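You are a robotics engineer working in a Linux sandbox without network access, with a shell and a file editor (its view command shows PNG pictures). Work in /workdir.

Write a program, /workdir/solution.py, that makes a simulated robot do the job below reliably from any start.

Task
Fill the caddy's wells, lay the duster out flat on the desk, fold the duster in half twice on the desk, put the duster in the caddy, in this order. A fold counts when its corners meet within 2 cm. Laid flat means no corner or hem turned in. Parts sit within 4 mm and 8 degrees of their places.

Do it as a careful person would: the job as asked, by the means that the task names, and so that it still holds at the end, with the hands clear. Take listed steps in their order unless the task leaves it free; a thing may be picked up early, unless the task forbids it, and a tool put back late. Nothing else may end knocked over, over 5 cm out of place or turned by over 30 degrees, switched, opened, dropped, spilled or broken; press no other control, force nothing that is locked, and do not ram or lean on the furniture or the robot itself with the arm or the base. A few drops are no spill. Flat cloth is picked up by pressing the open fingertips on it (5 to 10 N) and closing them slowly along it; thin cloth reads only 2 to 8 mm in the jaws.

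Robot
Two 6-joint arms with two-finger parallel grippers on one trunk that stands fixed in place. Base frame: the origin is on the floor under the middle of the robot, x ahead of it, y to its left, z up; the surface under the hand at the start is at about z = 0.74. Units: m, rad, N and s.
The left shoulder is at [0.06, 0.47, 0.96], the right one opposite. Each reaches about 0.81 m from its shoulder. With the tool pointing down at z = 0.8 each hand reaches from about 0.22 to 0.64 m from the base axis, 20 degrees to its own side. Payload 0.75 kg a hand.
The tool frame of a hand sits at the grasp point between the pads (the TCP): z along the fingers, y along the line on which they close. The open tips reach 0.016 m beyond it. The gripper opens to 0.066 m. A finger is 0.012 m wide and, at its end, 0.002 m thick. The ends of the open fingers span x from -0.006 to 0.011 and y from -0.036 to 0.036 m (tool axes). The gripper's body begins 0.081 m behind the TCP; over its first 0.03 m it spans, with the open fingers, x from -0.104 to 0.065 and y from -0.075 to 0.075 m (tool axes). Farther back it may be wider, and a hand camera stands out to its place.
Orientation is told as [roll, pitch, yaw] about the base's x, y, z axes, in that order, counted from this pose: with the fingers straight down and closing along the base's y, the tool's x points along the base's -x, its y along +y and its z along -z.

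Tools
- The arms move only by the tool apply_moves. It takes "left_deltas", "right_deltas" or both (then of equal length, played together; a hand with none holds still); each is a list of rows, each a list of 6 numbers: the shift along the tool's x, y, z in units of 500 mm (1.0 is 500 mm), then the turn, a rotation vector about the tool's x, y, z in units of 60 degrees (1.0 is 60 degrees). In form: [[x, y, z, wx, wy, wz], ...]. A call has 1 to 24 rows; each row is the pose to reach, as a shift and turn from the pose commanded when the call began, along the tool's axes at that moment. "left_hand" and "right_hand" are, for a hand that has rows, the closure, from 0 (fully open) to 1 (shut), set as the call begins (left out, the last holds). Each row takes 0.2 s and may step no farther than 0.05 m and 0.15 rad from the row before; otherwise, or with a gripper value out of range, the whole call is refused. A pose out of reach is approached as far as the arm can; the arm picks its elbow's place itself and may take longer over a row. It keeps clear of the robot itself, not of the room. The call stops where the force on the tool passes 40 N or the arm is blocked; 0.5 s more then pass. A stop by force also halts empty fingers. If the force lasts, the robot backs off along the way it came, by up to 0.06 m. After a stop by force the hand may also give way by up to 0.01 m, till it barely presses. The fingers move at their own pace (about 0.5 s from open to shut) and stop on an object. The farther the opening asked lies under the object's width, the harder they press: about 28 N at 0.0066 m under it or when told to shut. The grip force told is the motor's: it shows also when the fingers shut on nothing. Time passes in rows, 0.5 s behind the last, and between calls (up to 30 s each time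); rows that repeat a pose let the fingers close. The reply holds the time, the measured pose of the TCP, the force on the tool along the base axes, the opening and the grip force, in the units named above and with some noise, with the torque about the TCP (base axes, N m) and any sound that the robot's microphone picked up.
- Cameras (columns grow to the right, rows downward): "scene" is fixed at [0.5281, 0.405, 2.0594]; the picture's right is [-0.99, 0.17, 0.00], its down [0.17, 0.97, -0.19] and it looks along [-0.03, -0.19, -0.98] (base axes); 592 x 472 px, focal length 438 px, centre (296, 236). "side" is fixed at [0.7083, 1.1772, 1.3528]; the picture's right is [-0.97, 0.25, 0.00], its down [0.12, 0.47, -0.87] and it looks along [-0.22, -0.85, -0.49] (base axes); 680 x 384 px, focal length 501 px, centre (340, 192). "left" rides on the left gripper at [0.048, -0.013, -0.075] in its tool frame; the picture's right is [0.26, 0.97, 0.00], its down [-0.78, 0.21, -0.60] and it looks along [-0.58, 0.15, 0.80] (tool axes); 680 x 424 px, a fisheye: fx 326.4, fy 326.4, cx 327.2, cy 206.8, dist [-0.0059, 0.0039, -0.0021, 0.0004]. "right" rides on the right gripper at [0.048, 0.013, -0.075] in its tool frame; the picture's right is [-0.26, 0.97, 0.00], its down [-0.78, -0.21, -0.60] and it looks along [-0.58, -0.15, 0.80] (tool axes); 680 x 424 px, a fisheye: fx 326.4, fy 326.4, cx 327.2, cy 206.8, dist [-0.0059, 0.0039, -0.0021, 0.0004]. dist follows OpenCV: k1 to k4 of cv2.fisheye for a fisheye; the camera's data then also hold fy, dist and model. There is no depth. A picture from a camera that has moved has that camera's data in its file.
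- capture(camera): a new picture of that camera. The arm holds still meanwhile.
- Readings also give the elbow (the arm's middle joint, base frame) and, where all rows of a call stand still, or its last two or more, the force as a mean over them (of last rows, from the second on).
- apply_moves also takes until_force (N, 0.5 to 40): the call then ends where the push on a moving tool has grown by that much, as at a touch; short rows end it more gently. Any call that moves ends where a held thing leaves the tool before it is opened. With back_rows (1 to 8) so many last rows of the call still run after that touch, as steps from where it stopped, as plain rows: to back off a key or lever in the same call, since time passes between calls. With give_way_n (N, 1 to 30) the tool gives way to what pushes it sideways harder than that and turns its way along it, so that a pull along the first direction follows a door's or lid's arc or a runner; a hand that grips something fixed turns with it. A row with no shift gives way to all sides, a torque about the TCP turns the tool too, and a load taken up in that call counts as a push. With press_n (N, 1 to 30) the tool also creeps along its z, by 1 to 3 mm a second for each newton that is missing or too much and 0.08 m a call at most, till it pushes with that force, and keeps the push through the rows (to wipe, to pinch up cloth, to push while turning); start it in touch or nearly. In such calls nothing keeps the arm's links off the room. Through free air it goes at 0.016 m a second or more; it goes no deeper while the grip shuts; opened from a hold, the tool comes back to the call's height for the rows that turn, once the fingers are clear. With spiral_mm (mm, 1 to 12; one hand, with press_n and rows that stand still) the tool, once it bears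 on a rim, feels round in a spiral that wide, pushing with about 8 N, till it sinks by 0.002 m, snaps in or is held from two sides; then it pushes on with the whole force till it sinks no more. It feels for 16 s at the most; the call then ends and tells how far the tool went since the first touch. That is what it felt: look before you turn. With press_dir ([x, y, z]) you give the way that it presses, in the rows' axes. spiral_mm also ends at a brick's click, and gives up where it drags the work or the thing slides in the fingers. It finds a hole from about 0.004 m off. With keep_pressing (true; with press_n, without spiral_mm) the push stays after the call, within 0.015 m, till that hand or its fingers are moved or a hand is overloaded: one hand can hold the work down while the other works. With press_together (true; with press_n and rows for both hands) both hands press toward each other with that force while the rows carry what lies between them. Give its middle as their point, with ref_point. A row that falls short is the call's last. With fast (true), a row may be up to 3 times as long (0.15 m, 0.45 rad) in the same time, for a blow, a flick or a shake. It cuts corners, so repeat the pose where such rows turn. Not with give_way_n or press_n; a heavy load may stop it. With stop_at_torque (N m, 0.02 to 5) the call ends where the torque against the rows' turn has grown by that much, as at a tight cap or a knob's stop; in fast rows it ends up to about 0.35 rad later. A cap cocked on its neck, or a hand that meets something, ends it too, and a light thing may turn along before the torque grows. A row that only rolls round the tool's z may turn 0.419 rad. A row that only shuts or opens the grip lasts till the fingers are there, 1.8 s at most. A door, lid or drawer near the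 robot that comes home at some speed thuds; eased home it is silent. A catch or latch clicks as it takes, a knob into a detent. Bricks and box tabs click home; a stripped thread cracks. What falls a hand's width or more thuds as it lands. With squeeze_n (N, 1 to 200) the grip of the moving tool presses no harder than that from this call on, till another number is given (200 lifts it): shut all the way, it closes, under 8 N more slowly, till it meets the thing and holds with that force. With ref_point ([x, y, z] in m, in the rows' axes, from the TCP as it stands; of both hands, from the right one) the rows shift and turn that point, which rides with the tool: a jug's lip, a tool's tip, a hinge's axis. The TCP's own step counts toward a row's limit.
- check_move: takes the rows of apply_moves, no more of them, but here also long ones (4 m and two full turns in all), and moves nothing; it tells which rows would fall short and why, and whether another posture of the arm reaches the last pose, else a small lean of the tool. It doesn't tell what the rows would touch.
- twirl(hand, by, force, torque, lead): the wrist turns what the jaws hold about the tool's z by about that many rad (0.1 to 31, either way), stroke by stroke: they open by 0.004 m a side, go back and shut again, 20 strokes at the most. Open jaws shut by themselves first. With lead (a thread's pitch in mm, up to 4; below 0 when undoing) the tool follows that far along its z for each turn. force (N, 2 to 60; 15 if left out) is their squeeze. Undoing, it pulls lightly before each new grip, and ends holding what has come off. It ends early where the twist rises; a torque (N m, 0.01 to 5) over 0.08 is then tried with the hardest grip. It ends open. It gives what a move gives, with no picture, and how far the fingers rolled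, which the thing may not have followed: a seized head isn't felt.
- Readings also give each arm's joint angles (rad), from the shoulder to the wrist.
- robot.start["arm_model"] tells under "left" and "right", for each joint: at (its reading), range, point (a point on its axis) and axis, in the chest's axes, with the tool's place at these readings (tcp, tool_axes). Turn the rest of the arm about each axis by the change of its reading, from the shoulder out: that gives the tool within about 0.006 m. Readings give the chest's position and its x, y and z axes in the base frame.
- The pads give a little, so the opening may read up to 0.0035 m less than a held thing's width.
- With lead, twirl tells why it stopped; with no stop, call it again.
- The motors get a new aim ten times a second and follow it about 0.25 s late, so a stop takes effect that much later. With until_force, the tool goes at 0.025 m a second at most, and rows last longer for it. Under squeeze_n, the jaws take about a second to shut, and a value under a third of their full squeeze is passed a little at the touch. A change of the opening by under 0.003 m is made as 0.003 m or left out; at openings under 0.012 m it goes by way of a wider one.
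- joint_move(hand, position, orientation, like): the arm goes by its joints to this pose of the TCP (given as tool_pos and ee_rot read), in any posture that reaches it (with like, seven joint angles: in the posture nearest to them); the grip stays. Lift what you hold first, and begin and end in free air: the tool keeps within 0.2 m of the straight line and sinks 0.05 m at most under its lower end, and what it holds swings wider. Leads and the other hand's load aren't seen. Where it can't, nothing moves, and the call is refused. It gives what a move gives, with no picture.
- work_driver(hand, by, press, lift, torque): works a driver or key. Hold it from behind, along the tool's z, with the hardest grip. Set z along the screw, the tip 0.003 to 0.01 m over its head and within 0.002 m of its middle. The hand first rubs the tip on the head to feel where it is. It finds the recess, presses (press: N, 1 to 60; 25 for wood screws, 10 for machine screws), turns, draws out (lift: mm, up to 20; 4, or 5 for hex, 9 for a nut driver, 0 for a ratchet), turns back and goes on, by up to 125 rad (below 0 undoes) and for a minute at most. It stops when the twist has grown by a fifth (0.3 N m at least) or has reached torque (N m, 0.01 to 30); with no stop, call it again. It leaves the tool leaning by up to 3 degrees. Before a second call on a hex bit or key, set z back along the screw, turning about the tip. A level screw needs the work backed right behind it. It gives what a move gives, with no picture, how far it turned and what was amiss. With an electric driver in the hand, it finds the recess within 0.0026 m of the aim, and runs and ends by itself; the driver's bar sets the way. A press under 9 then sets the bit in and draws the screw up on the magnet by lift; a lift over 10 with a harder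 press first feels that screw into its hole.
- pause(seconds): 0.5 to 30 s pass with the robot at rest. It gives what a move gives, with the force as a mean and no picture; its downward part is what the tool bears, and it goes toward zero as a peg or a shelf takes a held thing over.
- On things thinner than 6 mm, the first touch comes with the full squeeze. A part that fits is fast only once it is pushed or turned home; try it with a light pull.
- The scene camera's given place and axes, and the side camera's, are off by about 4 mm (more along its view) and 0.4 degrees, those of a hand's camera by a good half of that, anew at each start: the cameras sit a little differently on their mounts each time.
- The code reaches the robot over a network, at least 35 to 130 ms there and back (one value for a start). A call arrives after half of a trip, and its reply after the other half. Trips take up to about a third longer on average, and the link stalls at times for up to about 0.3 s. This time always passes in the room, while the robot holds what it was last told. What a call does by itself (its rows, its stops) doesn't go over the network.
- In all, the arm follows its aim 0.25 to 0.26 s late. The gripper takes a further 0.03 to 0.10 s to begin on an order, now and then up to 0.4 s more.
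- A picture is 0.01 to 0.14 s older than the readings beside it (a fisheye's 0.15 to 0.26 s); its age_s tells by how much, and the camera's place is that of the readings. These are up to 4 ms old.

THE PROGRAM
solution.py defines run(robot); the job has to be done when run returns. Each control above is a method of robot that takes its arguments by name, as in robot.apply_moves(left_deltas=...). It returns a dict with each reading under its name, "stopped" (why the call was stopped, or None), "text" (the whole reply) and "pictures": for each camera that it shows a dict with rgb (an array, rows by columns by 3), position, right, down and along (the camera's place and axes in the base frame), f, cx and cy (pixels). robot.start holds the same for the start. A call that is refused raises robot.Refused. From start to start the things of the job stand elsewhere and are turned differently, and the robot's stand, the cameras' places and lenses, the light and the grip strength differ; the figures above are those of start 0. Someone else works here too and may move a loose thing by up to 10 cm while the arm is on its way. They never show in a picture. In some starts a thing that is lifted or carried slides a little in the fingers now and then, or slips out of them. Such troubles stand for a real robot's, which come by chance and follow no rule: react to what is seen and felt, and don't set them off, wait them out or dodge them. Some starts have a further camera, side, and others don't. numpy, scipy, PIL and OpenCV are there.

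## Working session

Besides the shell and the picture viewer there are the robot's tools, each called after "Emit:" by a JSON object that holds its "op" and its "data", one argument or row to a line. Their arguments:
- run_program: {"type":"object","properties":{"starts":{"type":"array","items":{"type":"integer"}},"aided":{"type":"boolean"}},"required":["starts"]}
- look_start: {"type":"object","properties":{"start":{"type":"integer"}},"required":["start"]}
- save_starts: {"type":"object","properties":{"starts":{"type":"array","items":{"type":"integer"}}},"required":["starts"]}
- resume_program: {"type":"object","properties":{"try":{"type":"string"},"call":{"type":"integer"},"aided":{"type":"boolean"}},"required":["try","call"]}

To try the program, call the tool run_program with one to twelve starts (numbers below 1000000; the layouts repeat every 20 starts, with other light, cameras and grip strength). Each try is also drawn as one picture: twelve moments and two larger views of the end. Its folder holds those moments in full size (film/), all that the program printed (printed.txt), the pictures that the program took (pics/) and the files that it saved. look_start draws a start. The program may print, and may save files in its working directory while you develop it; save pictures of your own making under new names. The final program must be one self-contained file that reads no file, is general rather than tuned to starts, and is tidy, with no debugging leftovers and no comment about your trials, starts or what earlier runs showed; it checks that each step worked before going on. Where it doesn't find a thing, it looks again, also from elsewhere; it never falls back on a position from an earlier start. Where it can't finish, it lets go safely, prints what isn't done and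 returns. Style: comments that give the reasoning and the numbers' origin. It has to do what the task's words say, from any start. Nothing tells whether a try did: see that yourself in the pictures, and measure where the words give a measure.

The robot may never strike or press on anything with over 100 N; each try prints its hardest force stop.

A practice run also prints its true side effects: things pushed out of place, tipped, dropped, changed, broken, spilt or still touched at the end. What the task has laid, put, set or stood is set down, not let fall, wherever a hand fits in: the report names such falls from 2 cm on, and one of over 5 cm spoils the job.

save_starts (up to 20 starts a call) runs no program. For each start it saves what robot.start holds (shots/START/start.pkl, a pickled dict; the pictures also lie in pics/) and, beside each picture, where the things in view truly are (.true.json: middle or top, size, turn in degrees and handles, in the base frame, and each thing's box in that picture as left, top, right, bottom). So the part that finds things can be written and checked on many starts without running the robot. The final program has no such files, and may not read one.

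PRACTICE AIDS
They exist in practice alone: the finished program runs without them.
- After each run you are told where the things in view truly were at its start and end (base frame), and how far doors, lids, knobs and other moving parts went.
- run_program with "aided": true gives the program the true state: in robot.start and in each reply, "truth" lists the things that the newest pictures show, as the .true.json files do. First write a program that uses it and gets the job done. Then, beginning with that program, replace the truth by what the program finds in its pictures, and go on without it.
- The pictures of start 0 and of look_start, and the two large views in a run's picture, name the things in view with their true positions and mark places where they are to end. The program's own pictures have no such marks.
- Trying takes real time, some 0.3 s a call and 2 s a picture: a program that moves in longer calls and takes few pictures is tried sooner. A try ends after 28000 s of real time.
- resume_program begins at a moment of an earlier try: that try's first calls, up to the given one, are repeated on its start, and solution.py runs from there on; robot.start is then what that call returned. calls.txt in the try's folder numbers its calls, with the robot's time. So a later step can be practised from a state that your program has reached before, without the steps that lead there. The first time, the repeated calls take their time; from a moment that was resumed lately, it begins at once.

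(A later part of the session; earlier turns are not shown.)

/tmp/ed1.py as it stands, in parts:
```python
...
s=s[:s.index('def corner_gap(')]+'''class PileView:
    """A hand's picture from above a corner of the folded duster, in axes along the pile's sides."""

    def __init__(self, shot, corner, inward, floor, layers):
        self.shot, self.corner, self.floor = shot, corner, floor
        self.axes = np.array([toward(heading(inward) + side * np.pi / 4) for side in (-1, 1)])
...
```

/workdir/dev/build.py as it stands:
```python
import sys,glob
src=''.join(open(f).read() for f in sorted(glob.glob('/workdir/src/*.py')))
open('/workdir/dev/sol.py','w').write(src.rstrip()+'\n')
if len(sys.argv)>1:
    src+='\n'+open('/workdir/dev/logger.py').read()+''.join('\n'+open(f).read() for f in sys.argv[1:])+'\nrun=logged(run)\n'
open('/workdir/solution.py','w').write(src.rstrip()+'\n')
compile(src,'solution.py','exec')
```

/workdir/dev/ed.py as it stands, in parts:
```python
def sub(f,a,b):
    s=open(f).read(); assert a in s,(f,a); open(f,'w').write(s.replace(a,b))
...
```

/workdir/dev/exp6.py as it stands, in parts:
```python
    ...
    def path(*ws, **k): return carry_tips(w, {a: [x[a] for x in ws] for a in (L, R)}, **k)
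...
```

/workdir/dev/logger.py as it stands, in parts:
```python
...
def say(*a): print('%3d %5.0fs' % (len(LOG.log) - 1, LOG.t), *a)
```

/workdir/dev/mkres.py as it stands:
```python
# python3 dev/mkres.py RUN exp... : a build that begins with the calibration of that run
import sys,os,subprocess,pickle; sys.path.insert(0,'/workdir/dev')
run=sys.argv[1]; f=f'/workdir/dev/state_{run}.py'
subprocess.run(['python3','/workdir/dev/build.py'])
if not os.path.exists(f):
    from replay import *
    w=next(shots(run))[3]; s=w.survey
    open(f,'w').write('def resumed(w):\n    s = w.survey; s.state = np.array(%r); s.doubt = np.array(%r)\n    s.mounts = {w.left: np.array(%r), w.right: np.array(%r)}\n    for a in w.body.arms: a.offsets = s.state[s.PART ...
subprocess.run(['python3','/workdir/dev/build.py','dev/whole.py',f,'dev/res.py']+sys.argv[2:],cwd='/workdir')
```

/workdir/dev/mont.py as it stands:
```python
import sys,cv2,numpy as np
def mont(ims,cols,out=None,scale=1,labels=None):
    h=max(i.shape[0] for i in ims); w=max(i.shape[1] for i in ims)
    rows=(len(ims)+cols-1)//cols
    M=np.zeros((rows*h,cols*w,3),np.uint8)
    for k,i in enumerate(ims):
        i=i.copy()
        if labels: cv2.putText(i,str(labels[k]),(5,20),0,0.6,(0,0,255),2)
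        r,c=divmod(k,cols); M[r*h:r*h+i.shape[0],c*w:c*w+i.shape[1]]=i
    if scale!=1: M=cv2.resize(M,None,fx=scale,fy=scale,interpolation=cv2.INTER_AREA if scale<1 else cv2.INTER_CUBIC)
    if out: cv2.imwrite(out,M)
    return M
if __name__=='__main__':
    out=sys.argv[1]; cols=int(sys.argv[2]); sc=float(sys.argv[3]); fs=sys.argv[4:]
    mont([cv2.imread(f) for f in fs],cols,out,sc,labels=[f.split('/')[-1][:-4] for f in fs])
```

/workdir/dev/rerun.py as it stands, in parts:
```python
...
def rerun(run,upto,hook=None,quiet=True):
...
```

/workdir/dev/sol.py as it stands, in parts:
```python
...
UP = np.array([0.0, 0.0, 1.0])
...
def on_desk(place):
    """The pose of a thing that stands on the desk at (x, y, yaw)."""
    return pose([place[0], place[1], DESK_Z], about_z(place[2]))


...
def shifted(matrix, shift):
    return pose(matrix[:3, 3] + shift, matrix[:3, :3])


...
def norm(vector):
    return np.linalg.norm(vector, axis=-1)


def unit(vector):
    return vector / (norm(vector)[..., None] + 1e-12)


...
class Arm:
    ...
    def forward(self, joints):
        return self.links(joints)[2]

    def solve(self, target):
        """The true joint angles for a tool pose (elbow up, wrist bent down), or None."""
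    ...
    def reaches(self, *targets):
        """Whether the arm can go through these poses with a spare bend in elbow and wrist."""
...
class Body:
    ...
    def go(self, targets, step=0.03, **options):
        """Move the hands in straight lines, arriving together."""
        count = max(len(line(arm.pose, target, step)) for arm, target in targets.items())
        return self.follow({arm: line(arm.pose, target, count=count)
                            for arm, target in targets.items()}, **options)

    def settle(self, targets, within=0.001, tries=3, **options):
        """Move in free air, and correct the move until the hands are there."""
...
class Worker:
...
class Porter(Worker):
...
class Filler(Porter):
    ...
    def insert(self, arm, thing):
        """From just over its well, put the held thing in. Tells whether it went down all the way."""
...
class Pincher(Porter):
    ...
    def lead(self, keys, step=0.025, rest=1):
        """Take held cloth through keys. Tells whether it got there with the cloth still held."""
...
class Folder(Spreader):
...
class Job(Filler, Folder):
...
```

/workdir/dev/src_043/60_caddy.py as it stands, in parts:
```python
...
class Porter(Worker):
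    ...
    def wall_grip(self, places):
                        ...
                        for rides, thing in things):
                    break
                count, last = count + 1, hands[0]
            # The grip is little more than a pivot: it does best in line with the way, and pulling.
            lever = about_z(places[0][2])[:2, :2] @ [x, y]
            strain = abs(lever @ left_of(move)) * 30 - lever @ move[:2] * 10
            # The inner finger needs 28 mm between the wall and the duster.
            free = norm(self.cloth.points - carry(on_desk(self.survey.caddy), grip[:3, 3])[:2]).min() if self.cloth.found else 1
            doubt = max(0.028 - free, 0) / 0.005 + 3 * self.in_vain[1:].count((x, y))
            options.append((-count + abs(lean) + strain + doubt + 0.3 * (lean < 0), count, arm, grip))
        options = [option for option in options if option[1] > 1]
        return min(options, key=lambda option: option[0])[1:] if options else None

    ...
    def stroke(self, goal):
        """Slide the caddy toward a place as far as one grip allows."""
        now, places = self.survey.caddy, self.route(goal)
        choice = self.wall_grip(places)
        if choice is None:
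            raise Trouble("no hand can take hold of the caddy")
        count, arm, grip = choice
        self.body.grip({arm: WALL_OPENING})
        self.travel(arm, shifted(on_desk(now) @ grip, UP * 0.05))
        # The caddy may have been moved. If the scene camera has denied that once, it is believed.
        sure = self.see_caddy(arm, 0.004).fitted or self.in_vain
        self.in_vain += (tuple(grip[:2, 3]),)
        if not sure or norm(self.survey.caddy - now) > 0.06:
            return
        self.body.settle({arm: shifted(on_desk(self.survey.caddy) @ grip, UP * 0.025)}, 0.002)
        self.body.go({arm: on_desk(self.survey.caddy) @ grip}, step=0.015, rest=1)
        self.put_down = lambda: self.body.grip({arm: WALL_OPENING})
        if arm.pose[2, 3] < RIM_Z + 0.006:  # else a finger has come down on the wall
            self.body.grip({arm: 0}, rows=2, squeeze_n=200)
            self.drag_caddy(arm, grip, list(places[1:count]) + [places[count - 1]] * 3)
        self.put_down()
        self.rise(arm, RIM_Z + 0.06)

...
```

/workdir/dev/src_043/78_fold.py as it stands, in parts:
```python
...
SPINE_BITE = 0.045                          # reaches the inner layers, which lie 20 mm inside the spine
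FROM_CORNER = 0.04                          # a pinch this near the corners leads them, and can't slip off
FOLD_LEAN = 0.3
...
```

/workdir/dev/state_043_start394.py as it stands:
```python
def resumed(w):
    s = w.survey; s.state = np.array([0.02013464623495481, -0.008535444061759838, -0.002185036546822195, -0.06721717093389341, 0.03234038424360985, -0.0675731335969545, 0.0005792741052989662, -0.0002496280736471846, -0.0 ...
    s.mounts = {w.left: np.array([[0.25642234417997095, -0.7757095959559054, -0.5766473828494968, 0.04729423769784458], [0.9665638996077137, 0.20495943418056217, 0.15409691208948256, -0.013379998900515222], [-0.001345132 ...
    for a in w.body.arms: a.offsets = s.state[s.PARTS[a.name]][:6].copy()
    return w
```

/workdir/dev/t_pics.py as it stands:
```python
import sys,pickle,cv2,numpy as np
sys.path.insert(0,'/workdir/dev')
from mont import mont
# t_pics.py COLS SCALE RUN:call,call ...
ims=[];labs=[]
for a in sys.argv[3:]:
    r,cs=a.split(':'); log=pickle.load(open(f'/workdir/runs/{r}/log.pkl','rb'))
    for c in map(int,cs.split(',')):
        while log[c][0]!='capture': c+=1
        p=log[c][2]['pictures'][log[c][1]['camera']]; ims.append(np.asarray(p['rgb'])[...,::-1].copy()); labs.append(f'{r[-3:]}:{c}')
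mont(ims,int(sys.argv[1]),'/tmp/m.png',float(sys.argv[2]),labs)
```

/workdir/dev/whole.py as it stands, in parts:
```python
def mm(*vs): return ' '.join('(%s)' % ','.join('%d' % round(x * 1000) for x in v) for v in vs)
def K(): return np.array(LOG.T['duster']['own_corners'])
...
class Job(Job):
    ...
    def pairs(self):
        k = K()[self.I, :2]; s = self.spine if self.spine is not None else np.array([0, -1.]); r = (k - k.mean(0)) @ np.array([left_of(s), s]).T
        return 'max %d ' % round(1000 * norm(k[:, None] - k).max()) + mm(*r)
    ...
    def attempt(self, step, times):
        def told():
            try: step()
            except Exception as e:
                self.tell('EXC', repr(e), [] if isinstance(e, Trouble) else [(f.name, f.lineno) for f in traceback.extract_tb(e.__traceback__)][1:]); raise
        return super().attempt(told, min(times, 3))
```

```bash
cd /workdir && cat > /tmp/d.py <<'E'
import sys; sys.path.insert(0,'/workdir/dev')
from rerun import *
def hook(m,r):
    wg=m.Porter.wall_grip
    def f(s,places):
        c=wg(s,places)
        if r.i>=194 and c:
            n,arm,grip=c; first=m.on_desk(places[0])@grip
            print(r.i,'caddy',places[0],'n',n,len(places),'grip',grip[:3,3],'z',first[:3,2],'first',first[:3,3],arm.solve(first),file=sys.stderr)
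        return c
    m.Porter.wall_grip=f
    sc=m.Worker.see_caddy
    def g(s,*a):
        o=sc(s,*a)
        if r.i>=194: print(r.i,'seen',s.survey.caddy,o.fitted,s.right.offsets,file=sys.stderr)
        return o
    m.Worker.see_caddy=g
m,w,log=rerun('043_start399',200,hook)
print([t for t in log[194][2]['truth'] if t['name']=='caddy'][0])
E
time python3 /tmp/d.py
```

```text
{'name': 'caddy', 'centre': [0.6, -0.182, 0.76], 'size': [0.25, 0.276, 0.04], 'yaw': 82.0, 'tilt': 0, 'foot_top_z': [0.74, 0.78]}194 caddy [ 0.608 -0.178  1.444] n 7 7 grip [-0.123 -0.04   0.037] z [ 0.  0. -1.] first [ 0.632 -0.306  0.777] [0.279 1.16  0.571 0.    1.41  0.406]
198 seen [ 0.611 -0.179  1.446] True [-0.008 -0.007 -0.002  0.043 -0.031 -0.017]

real	0m13.715s
user	0m13.543s
sys	0m0.860s
```

```bash
cd /workdir && cat dev/ed.py && python3 - <<'E'
import sys; sys.path.insert(0,'/workdir/dev')
from ed import *
sub('src/60_caddy.py','''            doubt = max(0.028 - free, 0) / 0.005 + 3 * self.in_vain[1:].count((x, y))
''','''            doubt = max(0.028 - free, 0) / 0.005 + 3 * self.in_vain[1:].count((x, y))
            # A closer look may put the wall some millimetres farther away.
            doubt += 4 * (not arm.reaches(shifted(first, 0.006 * unit(first[:3, 3] - arm.shoulder))))
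''')
sub('src/60_caddy.py','''        if not sure or norm(self.survey.caddy - now) > 0.06:
            return
        self.body.settle({arm: shifted(on_desk(self.survey.caddy) @ grip, UP * 0.025)}, 0.002)
        self.body.go({arm: on_desk(self.survey.caddy) @ grip}, step=0.015, rest=1)
''','''        hand = on_desk(self.survey.caddy) @ grip
        if not sure or norm(self.survey.caddy - now) > 0.06 or arm.solve(hand) is None:
            return
        self.body.settle({arm: shifted(hand, UP * 0.025)}, 0.002)
        self.body.go({arm: hand}, step=0.015, rest=1)
''')
E
cat > /tmp/d.py <<'E'
import sys; sys.path.insert(0,'/workdir/dev')
from rerun import *
def hook(m,r):
    wg=m.Folder.fold_again
    def f(s,p,keys,mark):
        s._k=(p,keys,mark); return wg(s,p,keys,mark)
    m.Folder.fold_again=f
m,w,log=rerun('043_start394',309,hook)
p,keys,mark=w._k
print((keys+[*p.shift,0,0,0,0]).round(4).tolist(), p.shift, w.left.aim_joints.tolist(), w.left.drift.tolist(), w.left.offsets.tolist())
E
time python3 /tmp/d.py
```

```text
def sub(f,a,b):
    s=open(f).read(); assert a in s,(f,a); open(f,'w').write(s.replace(a,b))
def cut(f,a,b,new):
    s=open(f).read(); i=s.index(a); j=s.index(b,i) if b else len(s); open(f,'w').write(s[:i]+new+s[j:])
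[[0.4013, 0.078, 0.039, 0.0263, 0.0, 0.0], [0.4003, 0.1199, 0.099, 0.0263, 0.0, 0.0], [0.3984, 0.1949, 0.124, 0.0263, 0.0, 0.0], [0.3985, 0.2945, 0.099, 0.0263, -0.1799, -0.0044], [0.3974, 0.3395, 0.059, 0.0263, -0.2999, -0.0073], [0.3968, 0.3645, 0.031, 0.0263, -0.2999, -0.0073], [0.3968, 0.3645, 0.019, 0.0263, -0.2999, -0.0073]] [-0.003 -0.003] [-0.9224484118889535, 0.9896262862389017, 0.9864396077188441, 0.17859589096322745, 1.2629022580580231, -0.8984759793935282] [[-0.0013867188485912063, -0.000448594914743472, 0.003141181191784137, -0.00588922242122044, -0.0038297593069122338, -0.0086938167546533], [-0.0004382434367381175, -0.002932981743911489, 0.005535446379372422, 0.0021742550452029316, -0.0034526686651640964, 0.0017664605198023792]] [0.021274844420835087, -0.005712424357307949, -0.005397551472365695, -0.06789312893603902, 0.033456208071732184, -0.06541474495066343]
real	0m15.671s
user	0m15.367s
sys	0m1.020s
```

```bash
cd /workdir && cat > dev/e.py <<'E'
def run(robot):
    w = resumed(Job(robot)); arm = w.left
    arm.aim_joints = np.array([-0.9224484118889535, 0.9896262862389017, 0.9864396077188441, 0.17859589096322745, 1.2629022580580231, -0.8984759793935282]); arm.aim = arm.forward(arm.aim_joints)
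    arm.drift = np.array([[-0.00139, -0.00045, 0.00314, -0.00589, -0.00383, -0.00869], [-0.00044, -0.00293, 0.00554, 0.00217, -0.00345, 0.00177]])
    arm.offsets = np.array([0.021275, -0.005712, -0.005398, -0.067893, 0.033456, -0.065415])
    keys0 = np.array([[0.4013, 0.078, 0.039, 0.0263, 0.0, 0.0], [0.4003, 0.1199, 0.099, 0.0263, 0.0, 0.0], [0.3984, 0.1949, 0.124, 0.0263, 0.0, 0.0], [0.3985, 0.2945, 0.099, 0.0263, -0.1799, -0.0044]])
    k = K(); o = np.argsort(-k[:, 1]); w.I = [*o[:2][np.argsort(k[o[:2], 2])], *o[2:][np.argsort(-k[o[2:], 2])]]; base = K()[w.I][:2, :2].mean(0)
    for n, (T, dz, dx) in enumerate(((0.5, 0, 0), (0, 0, 0))):
        keys = keys0 + [*((K()[w.I][:2, :2].mean(0) - base + [.007, .018]) * (n > 0)), 0, 0, 0, 0]
        kk = keys[:4].copy(); kk[:, 3] += T * np.array([0, .6, 1, 0]); kk[:, 2] += dz * np.array([0, 1, 1, 0]); kk[:, 0] += dx * np.array([0, 1, 1, 0])
        w.lead({arm: kk}, rest=2); LOG.capture(camera='left'); say('T', T, dz, dx, w.pairs(), mm(K()[w.I][:2, :2].mean(0) - base))
        if n == 0: w.lead({arm: list(keys[2::-1] + [0, 0, .005, 0, 0, 0]) + [keys[0] - [0, 0.015, 0.025, 0, 0, 0]]}, rest=2); LOG.capture(camera='left')
    w.lead({arm: [keys[3] + [0, 0, 0, .7, 0, 0]]}, rest=1); LOG.capture(camera='left'); say('twisted')
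    w.lead({arm: [keys[3]]}, rest=1); LOG.capture(camera='left'); say('untwisted')
E
python3 dev/mkres.py 043_start394 dev/e.py
```

```text
(no output)
```

Emit:
{"op": "resume_program", "data": {
  "try": "043_start394",
  "call": 309,
  "aided": true
}}

```text
start 394: the program ran to its end; ended at 358 s after 13 calls; force stops 0; side effects: polishing cloth is still touched; picture: runs/047_start394/film.png
truly, at the start (base frame, m): caddy middle [0.583, -0.068, 0.76], turned -129.0 degrees; polish bottle middle [0.316, -0.163, 0.797], turned -113.0 degrees; pot brush middle [0.443, -0.306, 0.776], turned -15.0 degrees; pumice block middle [0.295, -0.257, 0.775], turned 180.0 degrees; dry sponge middle [0.323, 0.055, 0.782], turned -166.0 degrees; duster middle [0.455, 0.308, 0.762], its own corners [[0.57, 0.35, 0.763], [0.491, 0.399, 0.743], [0.388, 0.233, 0.744], [0.54, 0.206, 0.743]], 29% lying open; desk top [0.599, 0.14, 0.74], turned 90.0 degrees; caddy top [0.557, -0.047, 0.745], turned -129.0 degrees
truly, at the end (base frame, m): caddy middle [0.505, -0.323, 0.76], turned 120.0 degrees; polish bottle middle [0.464, -0.456, 0.802], turned 177.0 degrees; pot brush middle [0.429, -0.397, 0.781], turned -47.0 degrees; pumice block middle [0.397, -0.339, 0.78], turned 120.0 degrees; dry sponge middle [0.366, -0.288, 0.787], turned 120.0 degrees; duster middle [0.43, 0.29, 0.764], its own corners [[0.355, 0.368, 0.753], [0.348, 0.363, 0.744], [0.375, 0.31, 0.837], [0.365, 0.321, 0.847]], 25% lying open; desk top [0.599, 0.14, 0.74], turned 90.0 degrees; caddy top [0.534, -0.306, 0.745], turned 120.0 degrees
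  2   348s T 0.5 0 0 max 78 (-11,-31) (-4,-36) (2,28) (12,40) (0,0)
  6   354s T 0 0 0 max 61 (-15,-22) (-8,-27) (6,22) (15,29) (0,0)
  8   356s twisted
 10   358s untwisted
```

```bash
cd /workdir && python3 dev/t_pics.py 3 0.6 047_start394:2,4,6,8,10 
```

```text
(no output)
```

View /tmp/m.png

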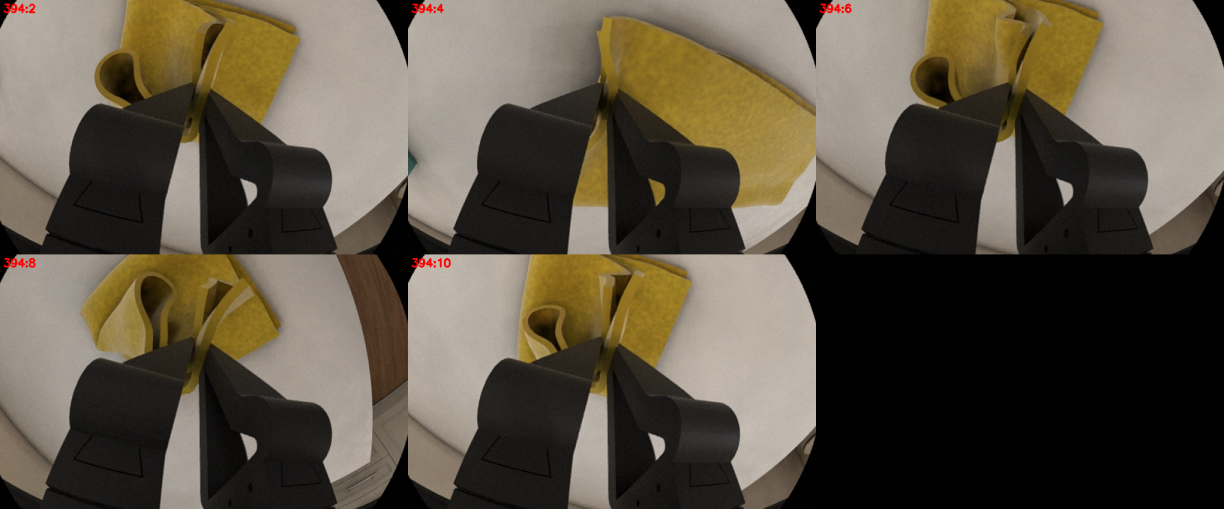

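```bash
cd /workdir && sed -n '/^class PileView/,$p' src/45_outline.py; cat dev/t_g.py dev/t_g6.py; python3 dev/build.py; cd dev; python3 t_g6.py 2>&1 | tail -90
```

```text
class PileView:
    """A hand's picture from above a corner of the folded duster, in axes along the pile's sides."""

    def __init__(self, shot, corner, inward, floor, layers):
        self.shot, self.corner, self.floor = shot, corner, floor
        self.axes = np.array([toward(heading(inward) + side * np.pi / 4) for side in (-1, 1)])
        self.top_z = floor + layers * 0.0055    # the hems lie more loosely than the middle

    def pixels(self, places):
        return self.shot.project(np.insert(self.corner + places @ self.axes, 2, self.top_z, -1))

    def maps(self, plan):
        """Where the picture shows anything, where cloth, and the logarithm of its light."""
        pixels = self.pixels(plan.xy)
        shown = sample(self.shot.hidden, pixels, 1, nearest=True) == 0
        cloth = np.clip((sample(np.float32(self.shot.yellow), pixels) - 0.15) / 0.2, 0, 1) * shown
        return shown, cloth, np.log(sample(np.float32(self.shot.colour.sum(2)), pixels) + 0.05)

    def is_smooth(self):
        """Whether no hem crosses the top layer, as one does where a flap is turned back."""
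        _, cloth, light = self.maps(Plan((0.045, 0.025), (0.125, 0.125), 0.001))
        inside = cv2.erode(np.uint8(cloth > 0.5), disc(4)) > 0
        slope = np.hypot(*np.gradient(cv2.GaussianBlur(light, (0, 0), 1)))
        return (slope[inside] > 0.045).sum() < 50       # the nap and soft waves stay under 0.04 a cell

    def corners(self):
        """Where the corners that show lie from the top one, or None if that isn't found.

        Each layer shades the one below it. The top corner is where two such hems meet with nothing
        but even light inside them; the others show as tips of the outline.
        """
        plan = Plan((-0.04, -0.04), (0.06, 0.06), 0.0005)
        shown, cloth, light = self.maps(plan)
        patches = blobs(cloth > 0.5, 0.0004 / plan.cell ** 2)
        if not patches:
            return None
        light = light + 2 * cloth
        score = np.minimum(hem_shares(light), hem_shares(light.T).T) * cv2.dilate(np.uint8(patches[0]), disc(2))

        def uneven(spot):
            off = plan.xy - spot
            wedge = shown & (np.abs(norm(off) - 0.024) < 0.021) & (off.min(-1) > 0.42 * off.max(-1))
            return light[wedge].std() if wedge.sum() > 1000 else np.inf

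        points = border_of(plan, patches[0])
        tips = points[left_turns(points, 5, 0.55)]
        for part in (0.8, 0.6):
            top = min((plan.xy[spot].mean(0) for spot in blobs(score >= part * score.max())), key=uneven)
            if uneven(top) < 0.09:          # a flat layer has 0.02 to 0.06
                tips = tips[(tips.max(1) < 0.035) & (tips.min(1) < 0.015) & (norm(tips - top) > 0.003)]
                tips = self.shot.on_plane(self.pixels(tips), self.floor + 0.008)[:, :2]
                return (tips - self.corner) @ self.axes.T - top
        return None


import sys,pickle,numpy as np,cv2
sys.path.insert(0,'/workdir/dev'); import sol; from sol import *; from mont import mont
A=pickle.load(open('/workdir/dev/g.pkl','rb'))
def args(a,j):
    g=a['G'][j]; k=np.array(g['duster']['own_corners'])[a['I']]; q=np.array(g['duster']['corners'])[:,:2]
    kk=k[:2] if j==0 else k[2:] if j==1 else k
    m=kk[:,:2].mean(0); i=norm(q-m).argmin(); inw=unit(unit(q[[i-1,i-3]]-q[i]).sum(0))
    c=kk[np.argmin(kk[:,:2]@inw),:2]+.002*inw
    return Shot(g['pic'],None),c,inw,.745 if j==3 else .74,2 if j<2 else 4,kk
if __name__=='__main__':
    ims=[];labs=[]
    for n,a in enumerate(A):
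        for j in range(2,len(a['G'])):
            sh,c,inw,fl,ly,k=args(a,j); est=corner_gap(sh,c,inw,fl,ly)
            axes=np.array([toward(heading(inw)+s*np.pi/4) for s in (-1,1)]); tz=fl+ly*.0055
            L=DBG['light']; im=cv2.cvtColor(np.uint8(np.clip((L-np.percentile(L,2))/(np.percentile(L,99)-np.percentile(L,2)),0,1)*255),cv2.COLOR_GRAY2BGR)
            pl=DBG['plan']; pix=sh.project(np.dstack([c+pl.xy@axes,np.full(pl.xy.shape[:2],tz)]))
            rgb=np.asarray(a['G'][j]['pic']['rgb'])[...,::-1]; im=cv2.remap(np.ascontiguousarray(rgb),*np.float32(pix).transpose(2,0,1),cv2.INTER_CUBIC)
            im=cv2.resize(im[30:170,30:170],None,fx=2,fy=2,interpolation=cv2.INTER_CUBIC); P=lambda p:tuple(np.int32(((p+.04)/.0005-30)*2).tolist())
            cv2.circle(im,P(DBG['top']),4,(0,0,255),1)
            for t in DBG['tips']: cv2.circle(im,P(t),3,(255,0,0),1)
            off=DBG['top']-(k[3,:2]-c)@axes.T
            for i,p in enumerate(k): cv2.putText(im,str(i+1),P((p[:2]-c)@axes.T+off+[-.001,.001]),0,.35,(0,0,0),1)
            ims.append(im); labs.append('%d.%d %d/%.0f u%.0f'%(n,j,a['G'][j]['true'],est*1000,DBG['u']*100))
    mont(ims[:28],7,'/tmp/m.png',1,labs[:28]); mont(ims[28:],7,'/tmp/m2.png',1,labs[28:])
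import sys; sys.path.insert(0,'/workdir/dev')
from t_g import *
rng=np.random.default_rng(1); rows=[]
for n,a in enumerate(A):
    for j in range(len(a['G'])):
        sh,c,inw,fl,ly,k=args(a,j); v=PileView(sh,c+rng.normal(0,.003,2),toward(heading(inw)+rng.normal(0,.05)),fl,ly); t=v.corners() if v.is_smooth() else None
        if j==0: inset=-t[:,1].min(initial=0)
        if j>1 and t is not None and len(t): t=np.vstack([t,t.min(0)+(.003,inset)])
        P=None if t is None else np.vstack([t,(0,0)]); rows.append((ly,n+j/10,a['G'][j]['true'],99 if P is None else norm(P[:,None]-P).max()*1000))
for ly in (2,4): print(' '.join('%.1f:%d/%.0f'%r[1:] for r in sorted(rows,key=lambda r:r[3]) if r[0]==ly))
6.0:11/0 8.0:10/0 11.0:4/0 15.0:5/0 17.0:14/0 22.0:8/0 35.0:2/0 43.0:4/0 44.0:3/0 47.1:7/0 49.0:4/0 50.0:3/0 52.0:4/0 53.0:4/0 30.0:4/3 45.1:5/4 11.1:6/4 29.1:6/5 27.0:4/5 2.0:6/5 18.0:4/5 12.1:7/5 45.0:6/6 7.0:6/6 41.0:8/6 19.1:8/7 54.0:7/7 5.1:7/7 47.0:6/7 7.1:8/7 24.0:7/7 26.0:8/7 31.1:8/7 1.1:9/7 48.1:8/7 39.0:8/7 48.0:8/7 51.0:8/8 0.1:9/8 56.0:8/8 23.0:8/8 25.1:9/8 34.1:7/8 18.1:9/8 10.0:10/8 57.0:9/8 53.1:9/8 42.0:9/9 39.1:10/9 27.1:8/9 52.1:10/9 26.1:11/9 36.1:10/9 2.1:10/9 20.0:9/10 33.0:9/10 23.1:9/10 28.0:9/10 57.1:10/10 29.0:10/10 4.1:10/10 31.0:10/10 33.1:10/10 3.1:10/11 25.0:11/11 5.0:11/11 42.1:12/11 50.1:12/11 40.1:12/11 41.1:12/11 46.0:11/11 22.1:12/11 16.1:13/11 37.1:11/11 19.0:12/12 37.0:13/12 24.1:12/12 30.1:12/12 40.0:12/12 21.1:13/12 35.1:13/12 49.1:14/13 20.1:13/13 34.0:13/13 8.1:13/13 56.1:14/13 9.0:13/13 9.1:14/13 44.1:14/14 54.1:14/14 38.0:13/14 14.1:16/14 3.0:14/14 16.0:16/14 46.1:16/14 0.0:15/15 32.0:15/15 12.0:16/15 36.0:15/15 21.0:17/15 55.0:16/16 14.0:17/16 43.1:16/16 55.1:17/16 51.1:18/16 1.0:16/16 13.1:17/16 4.0:17/16 13.0:18/17 38.1:20/18 32.1:19/20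 6.1:21/20 10.1:22/21 28.1:25/24 15.1:25/25 17.1:31/30
35.2:7/6 20.2:13/8 2.3:10/8 35.3:12/9 9.3:14/10 7.2:12/10 20.3:20/11 51.2:11/11 2.2:13/12 27.2:13/13 18.2:13/13 18.3:12/13 42.2:14/14 55.2:16/15 43.3:14/15 14.2:17/15 13.2:16/15 34.2:15/15 51.3:15/15 24.2:16/15 26.2:15/15 49.3:17/16 36.2:15/16 5.2:15/16 7.3:16/16 37.2:17/16 13.3:16/16 48.3:16/16 29.2:17/17 24.3:14/17 16.2:17/17 3.2:15/17 25.2:16/17 26.3:17/17 49.2:17/17 50.2:15/17 23.2:17/18 21.2:18/18 50.3:17/18 48.2:19/18 33.3:19/18 25.3:20/18 9.2:19/18 57.2:16/18 23.3:17/18 1.2:17/19 8.2:19/19 33.2:20/19 30.3:17/19 34.3:19/19 55.3:17/19 4.2:21/20 19.2:19/20 37.3:18/20 57.3:18/20 40.2:16/21 31.2:20/21 14.3:18/21 3.3:17/21 47.2:22/21 29.3:21/21 12.2:25/22 0.2:15/22 44.2:17/22 12.3:25/23 52.2:17/24 42.3:24/24 27.3:23/25 4.3:26/25 5.3:23/25 45.2:19/26 36.3:20/27 0.3:21/28 21.3:21/29 11.2:19/30 43.2:17/32 22.2:17/99 30.2:16/99 32.2:17/99 38.2:16/99 39.2:14/99 41.2:17/99 46.2:14/99 53.2:27/99 54.2:14/99 56.2:15/99
```

```bash
cd /workdir && python3 - <<'E'
import sys; sys.path.insert(0,'/workdir/dev')
from ed import *
sub('src/78_fold.py','FROM_CORNER = 0.04                          # a pinch this near the corners leads them, and can\'t slip off',
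 'FROM_CORNER = 0.046                         # leads the corners; any nearer, the hem\'s other end flops back')
sub('dev/whole.py','min(times, 3)','min(times, 2)')
E
python3 dev/build.py dev/whole.py
```

```text
(no output)
```

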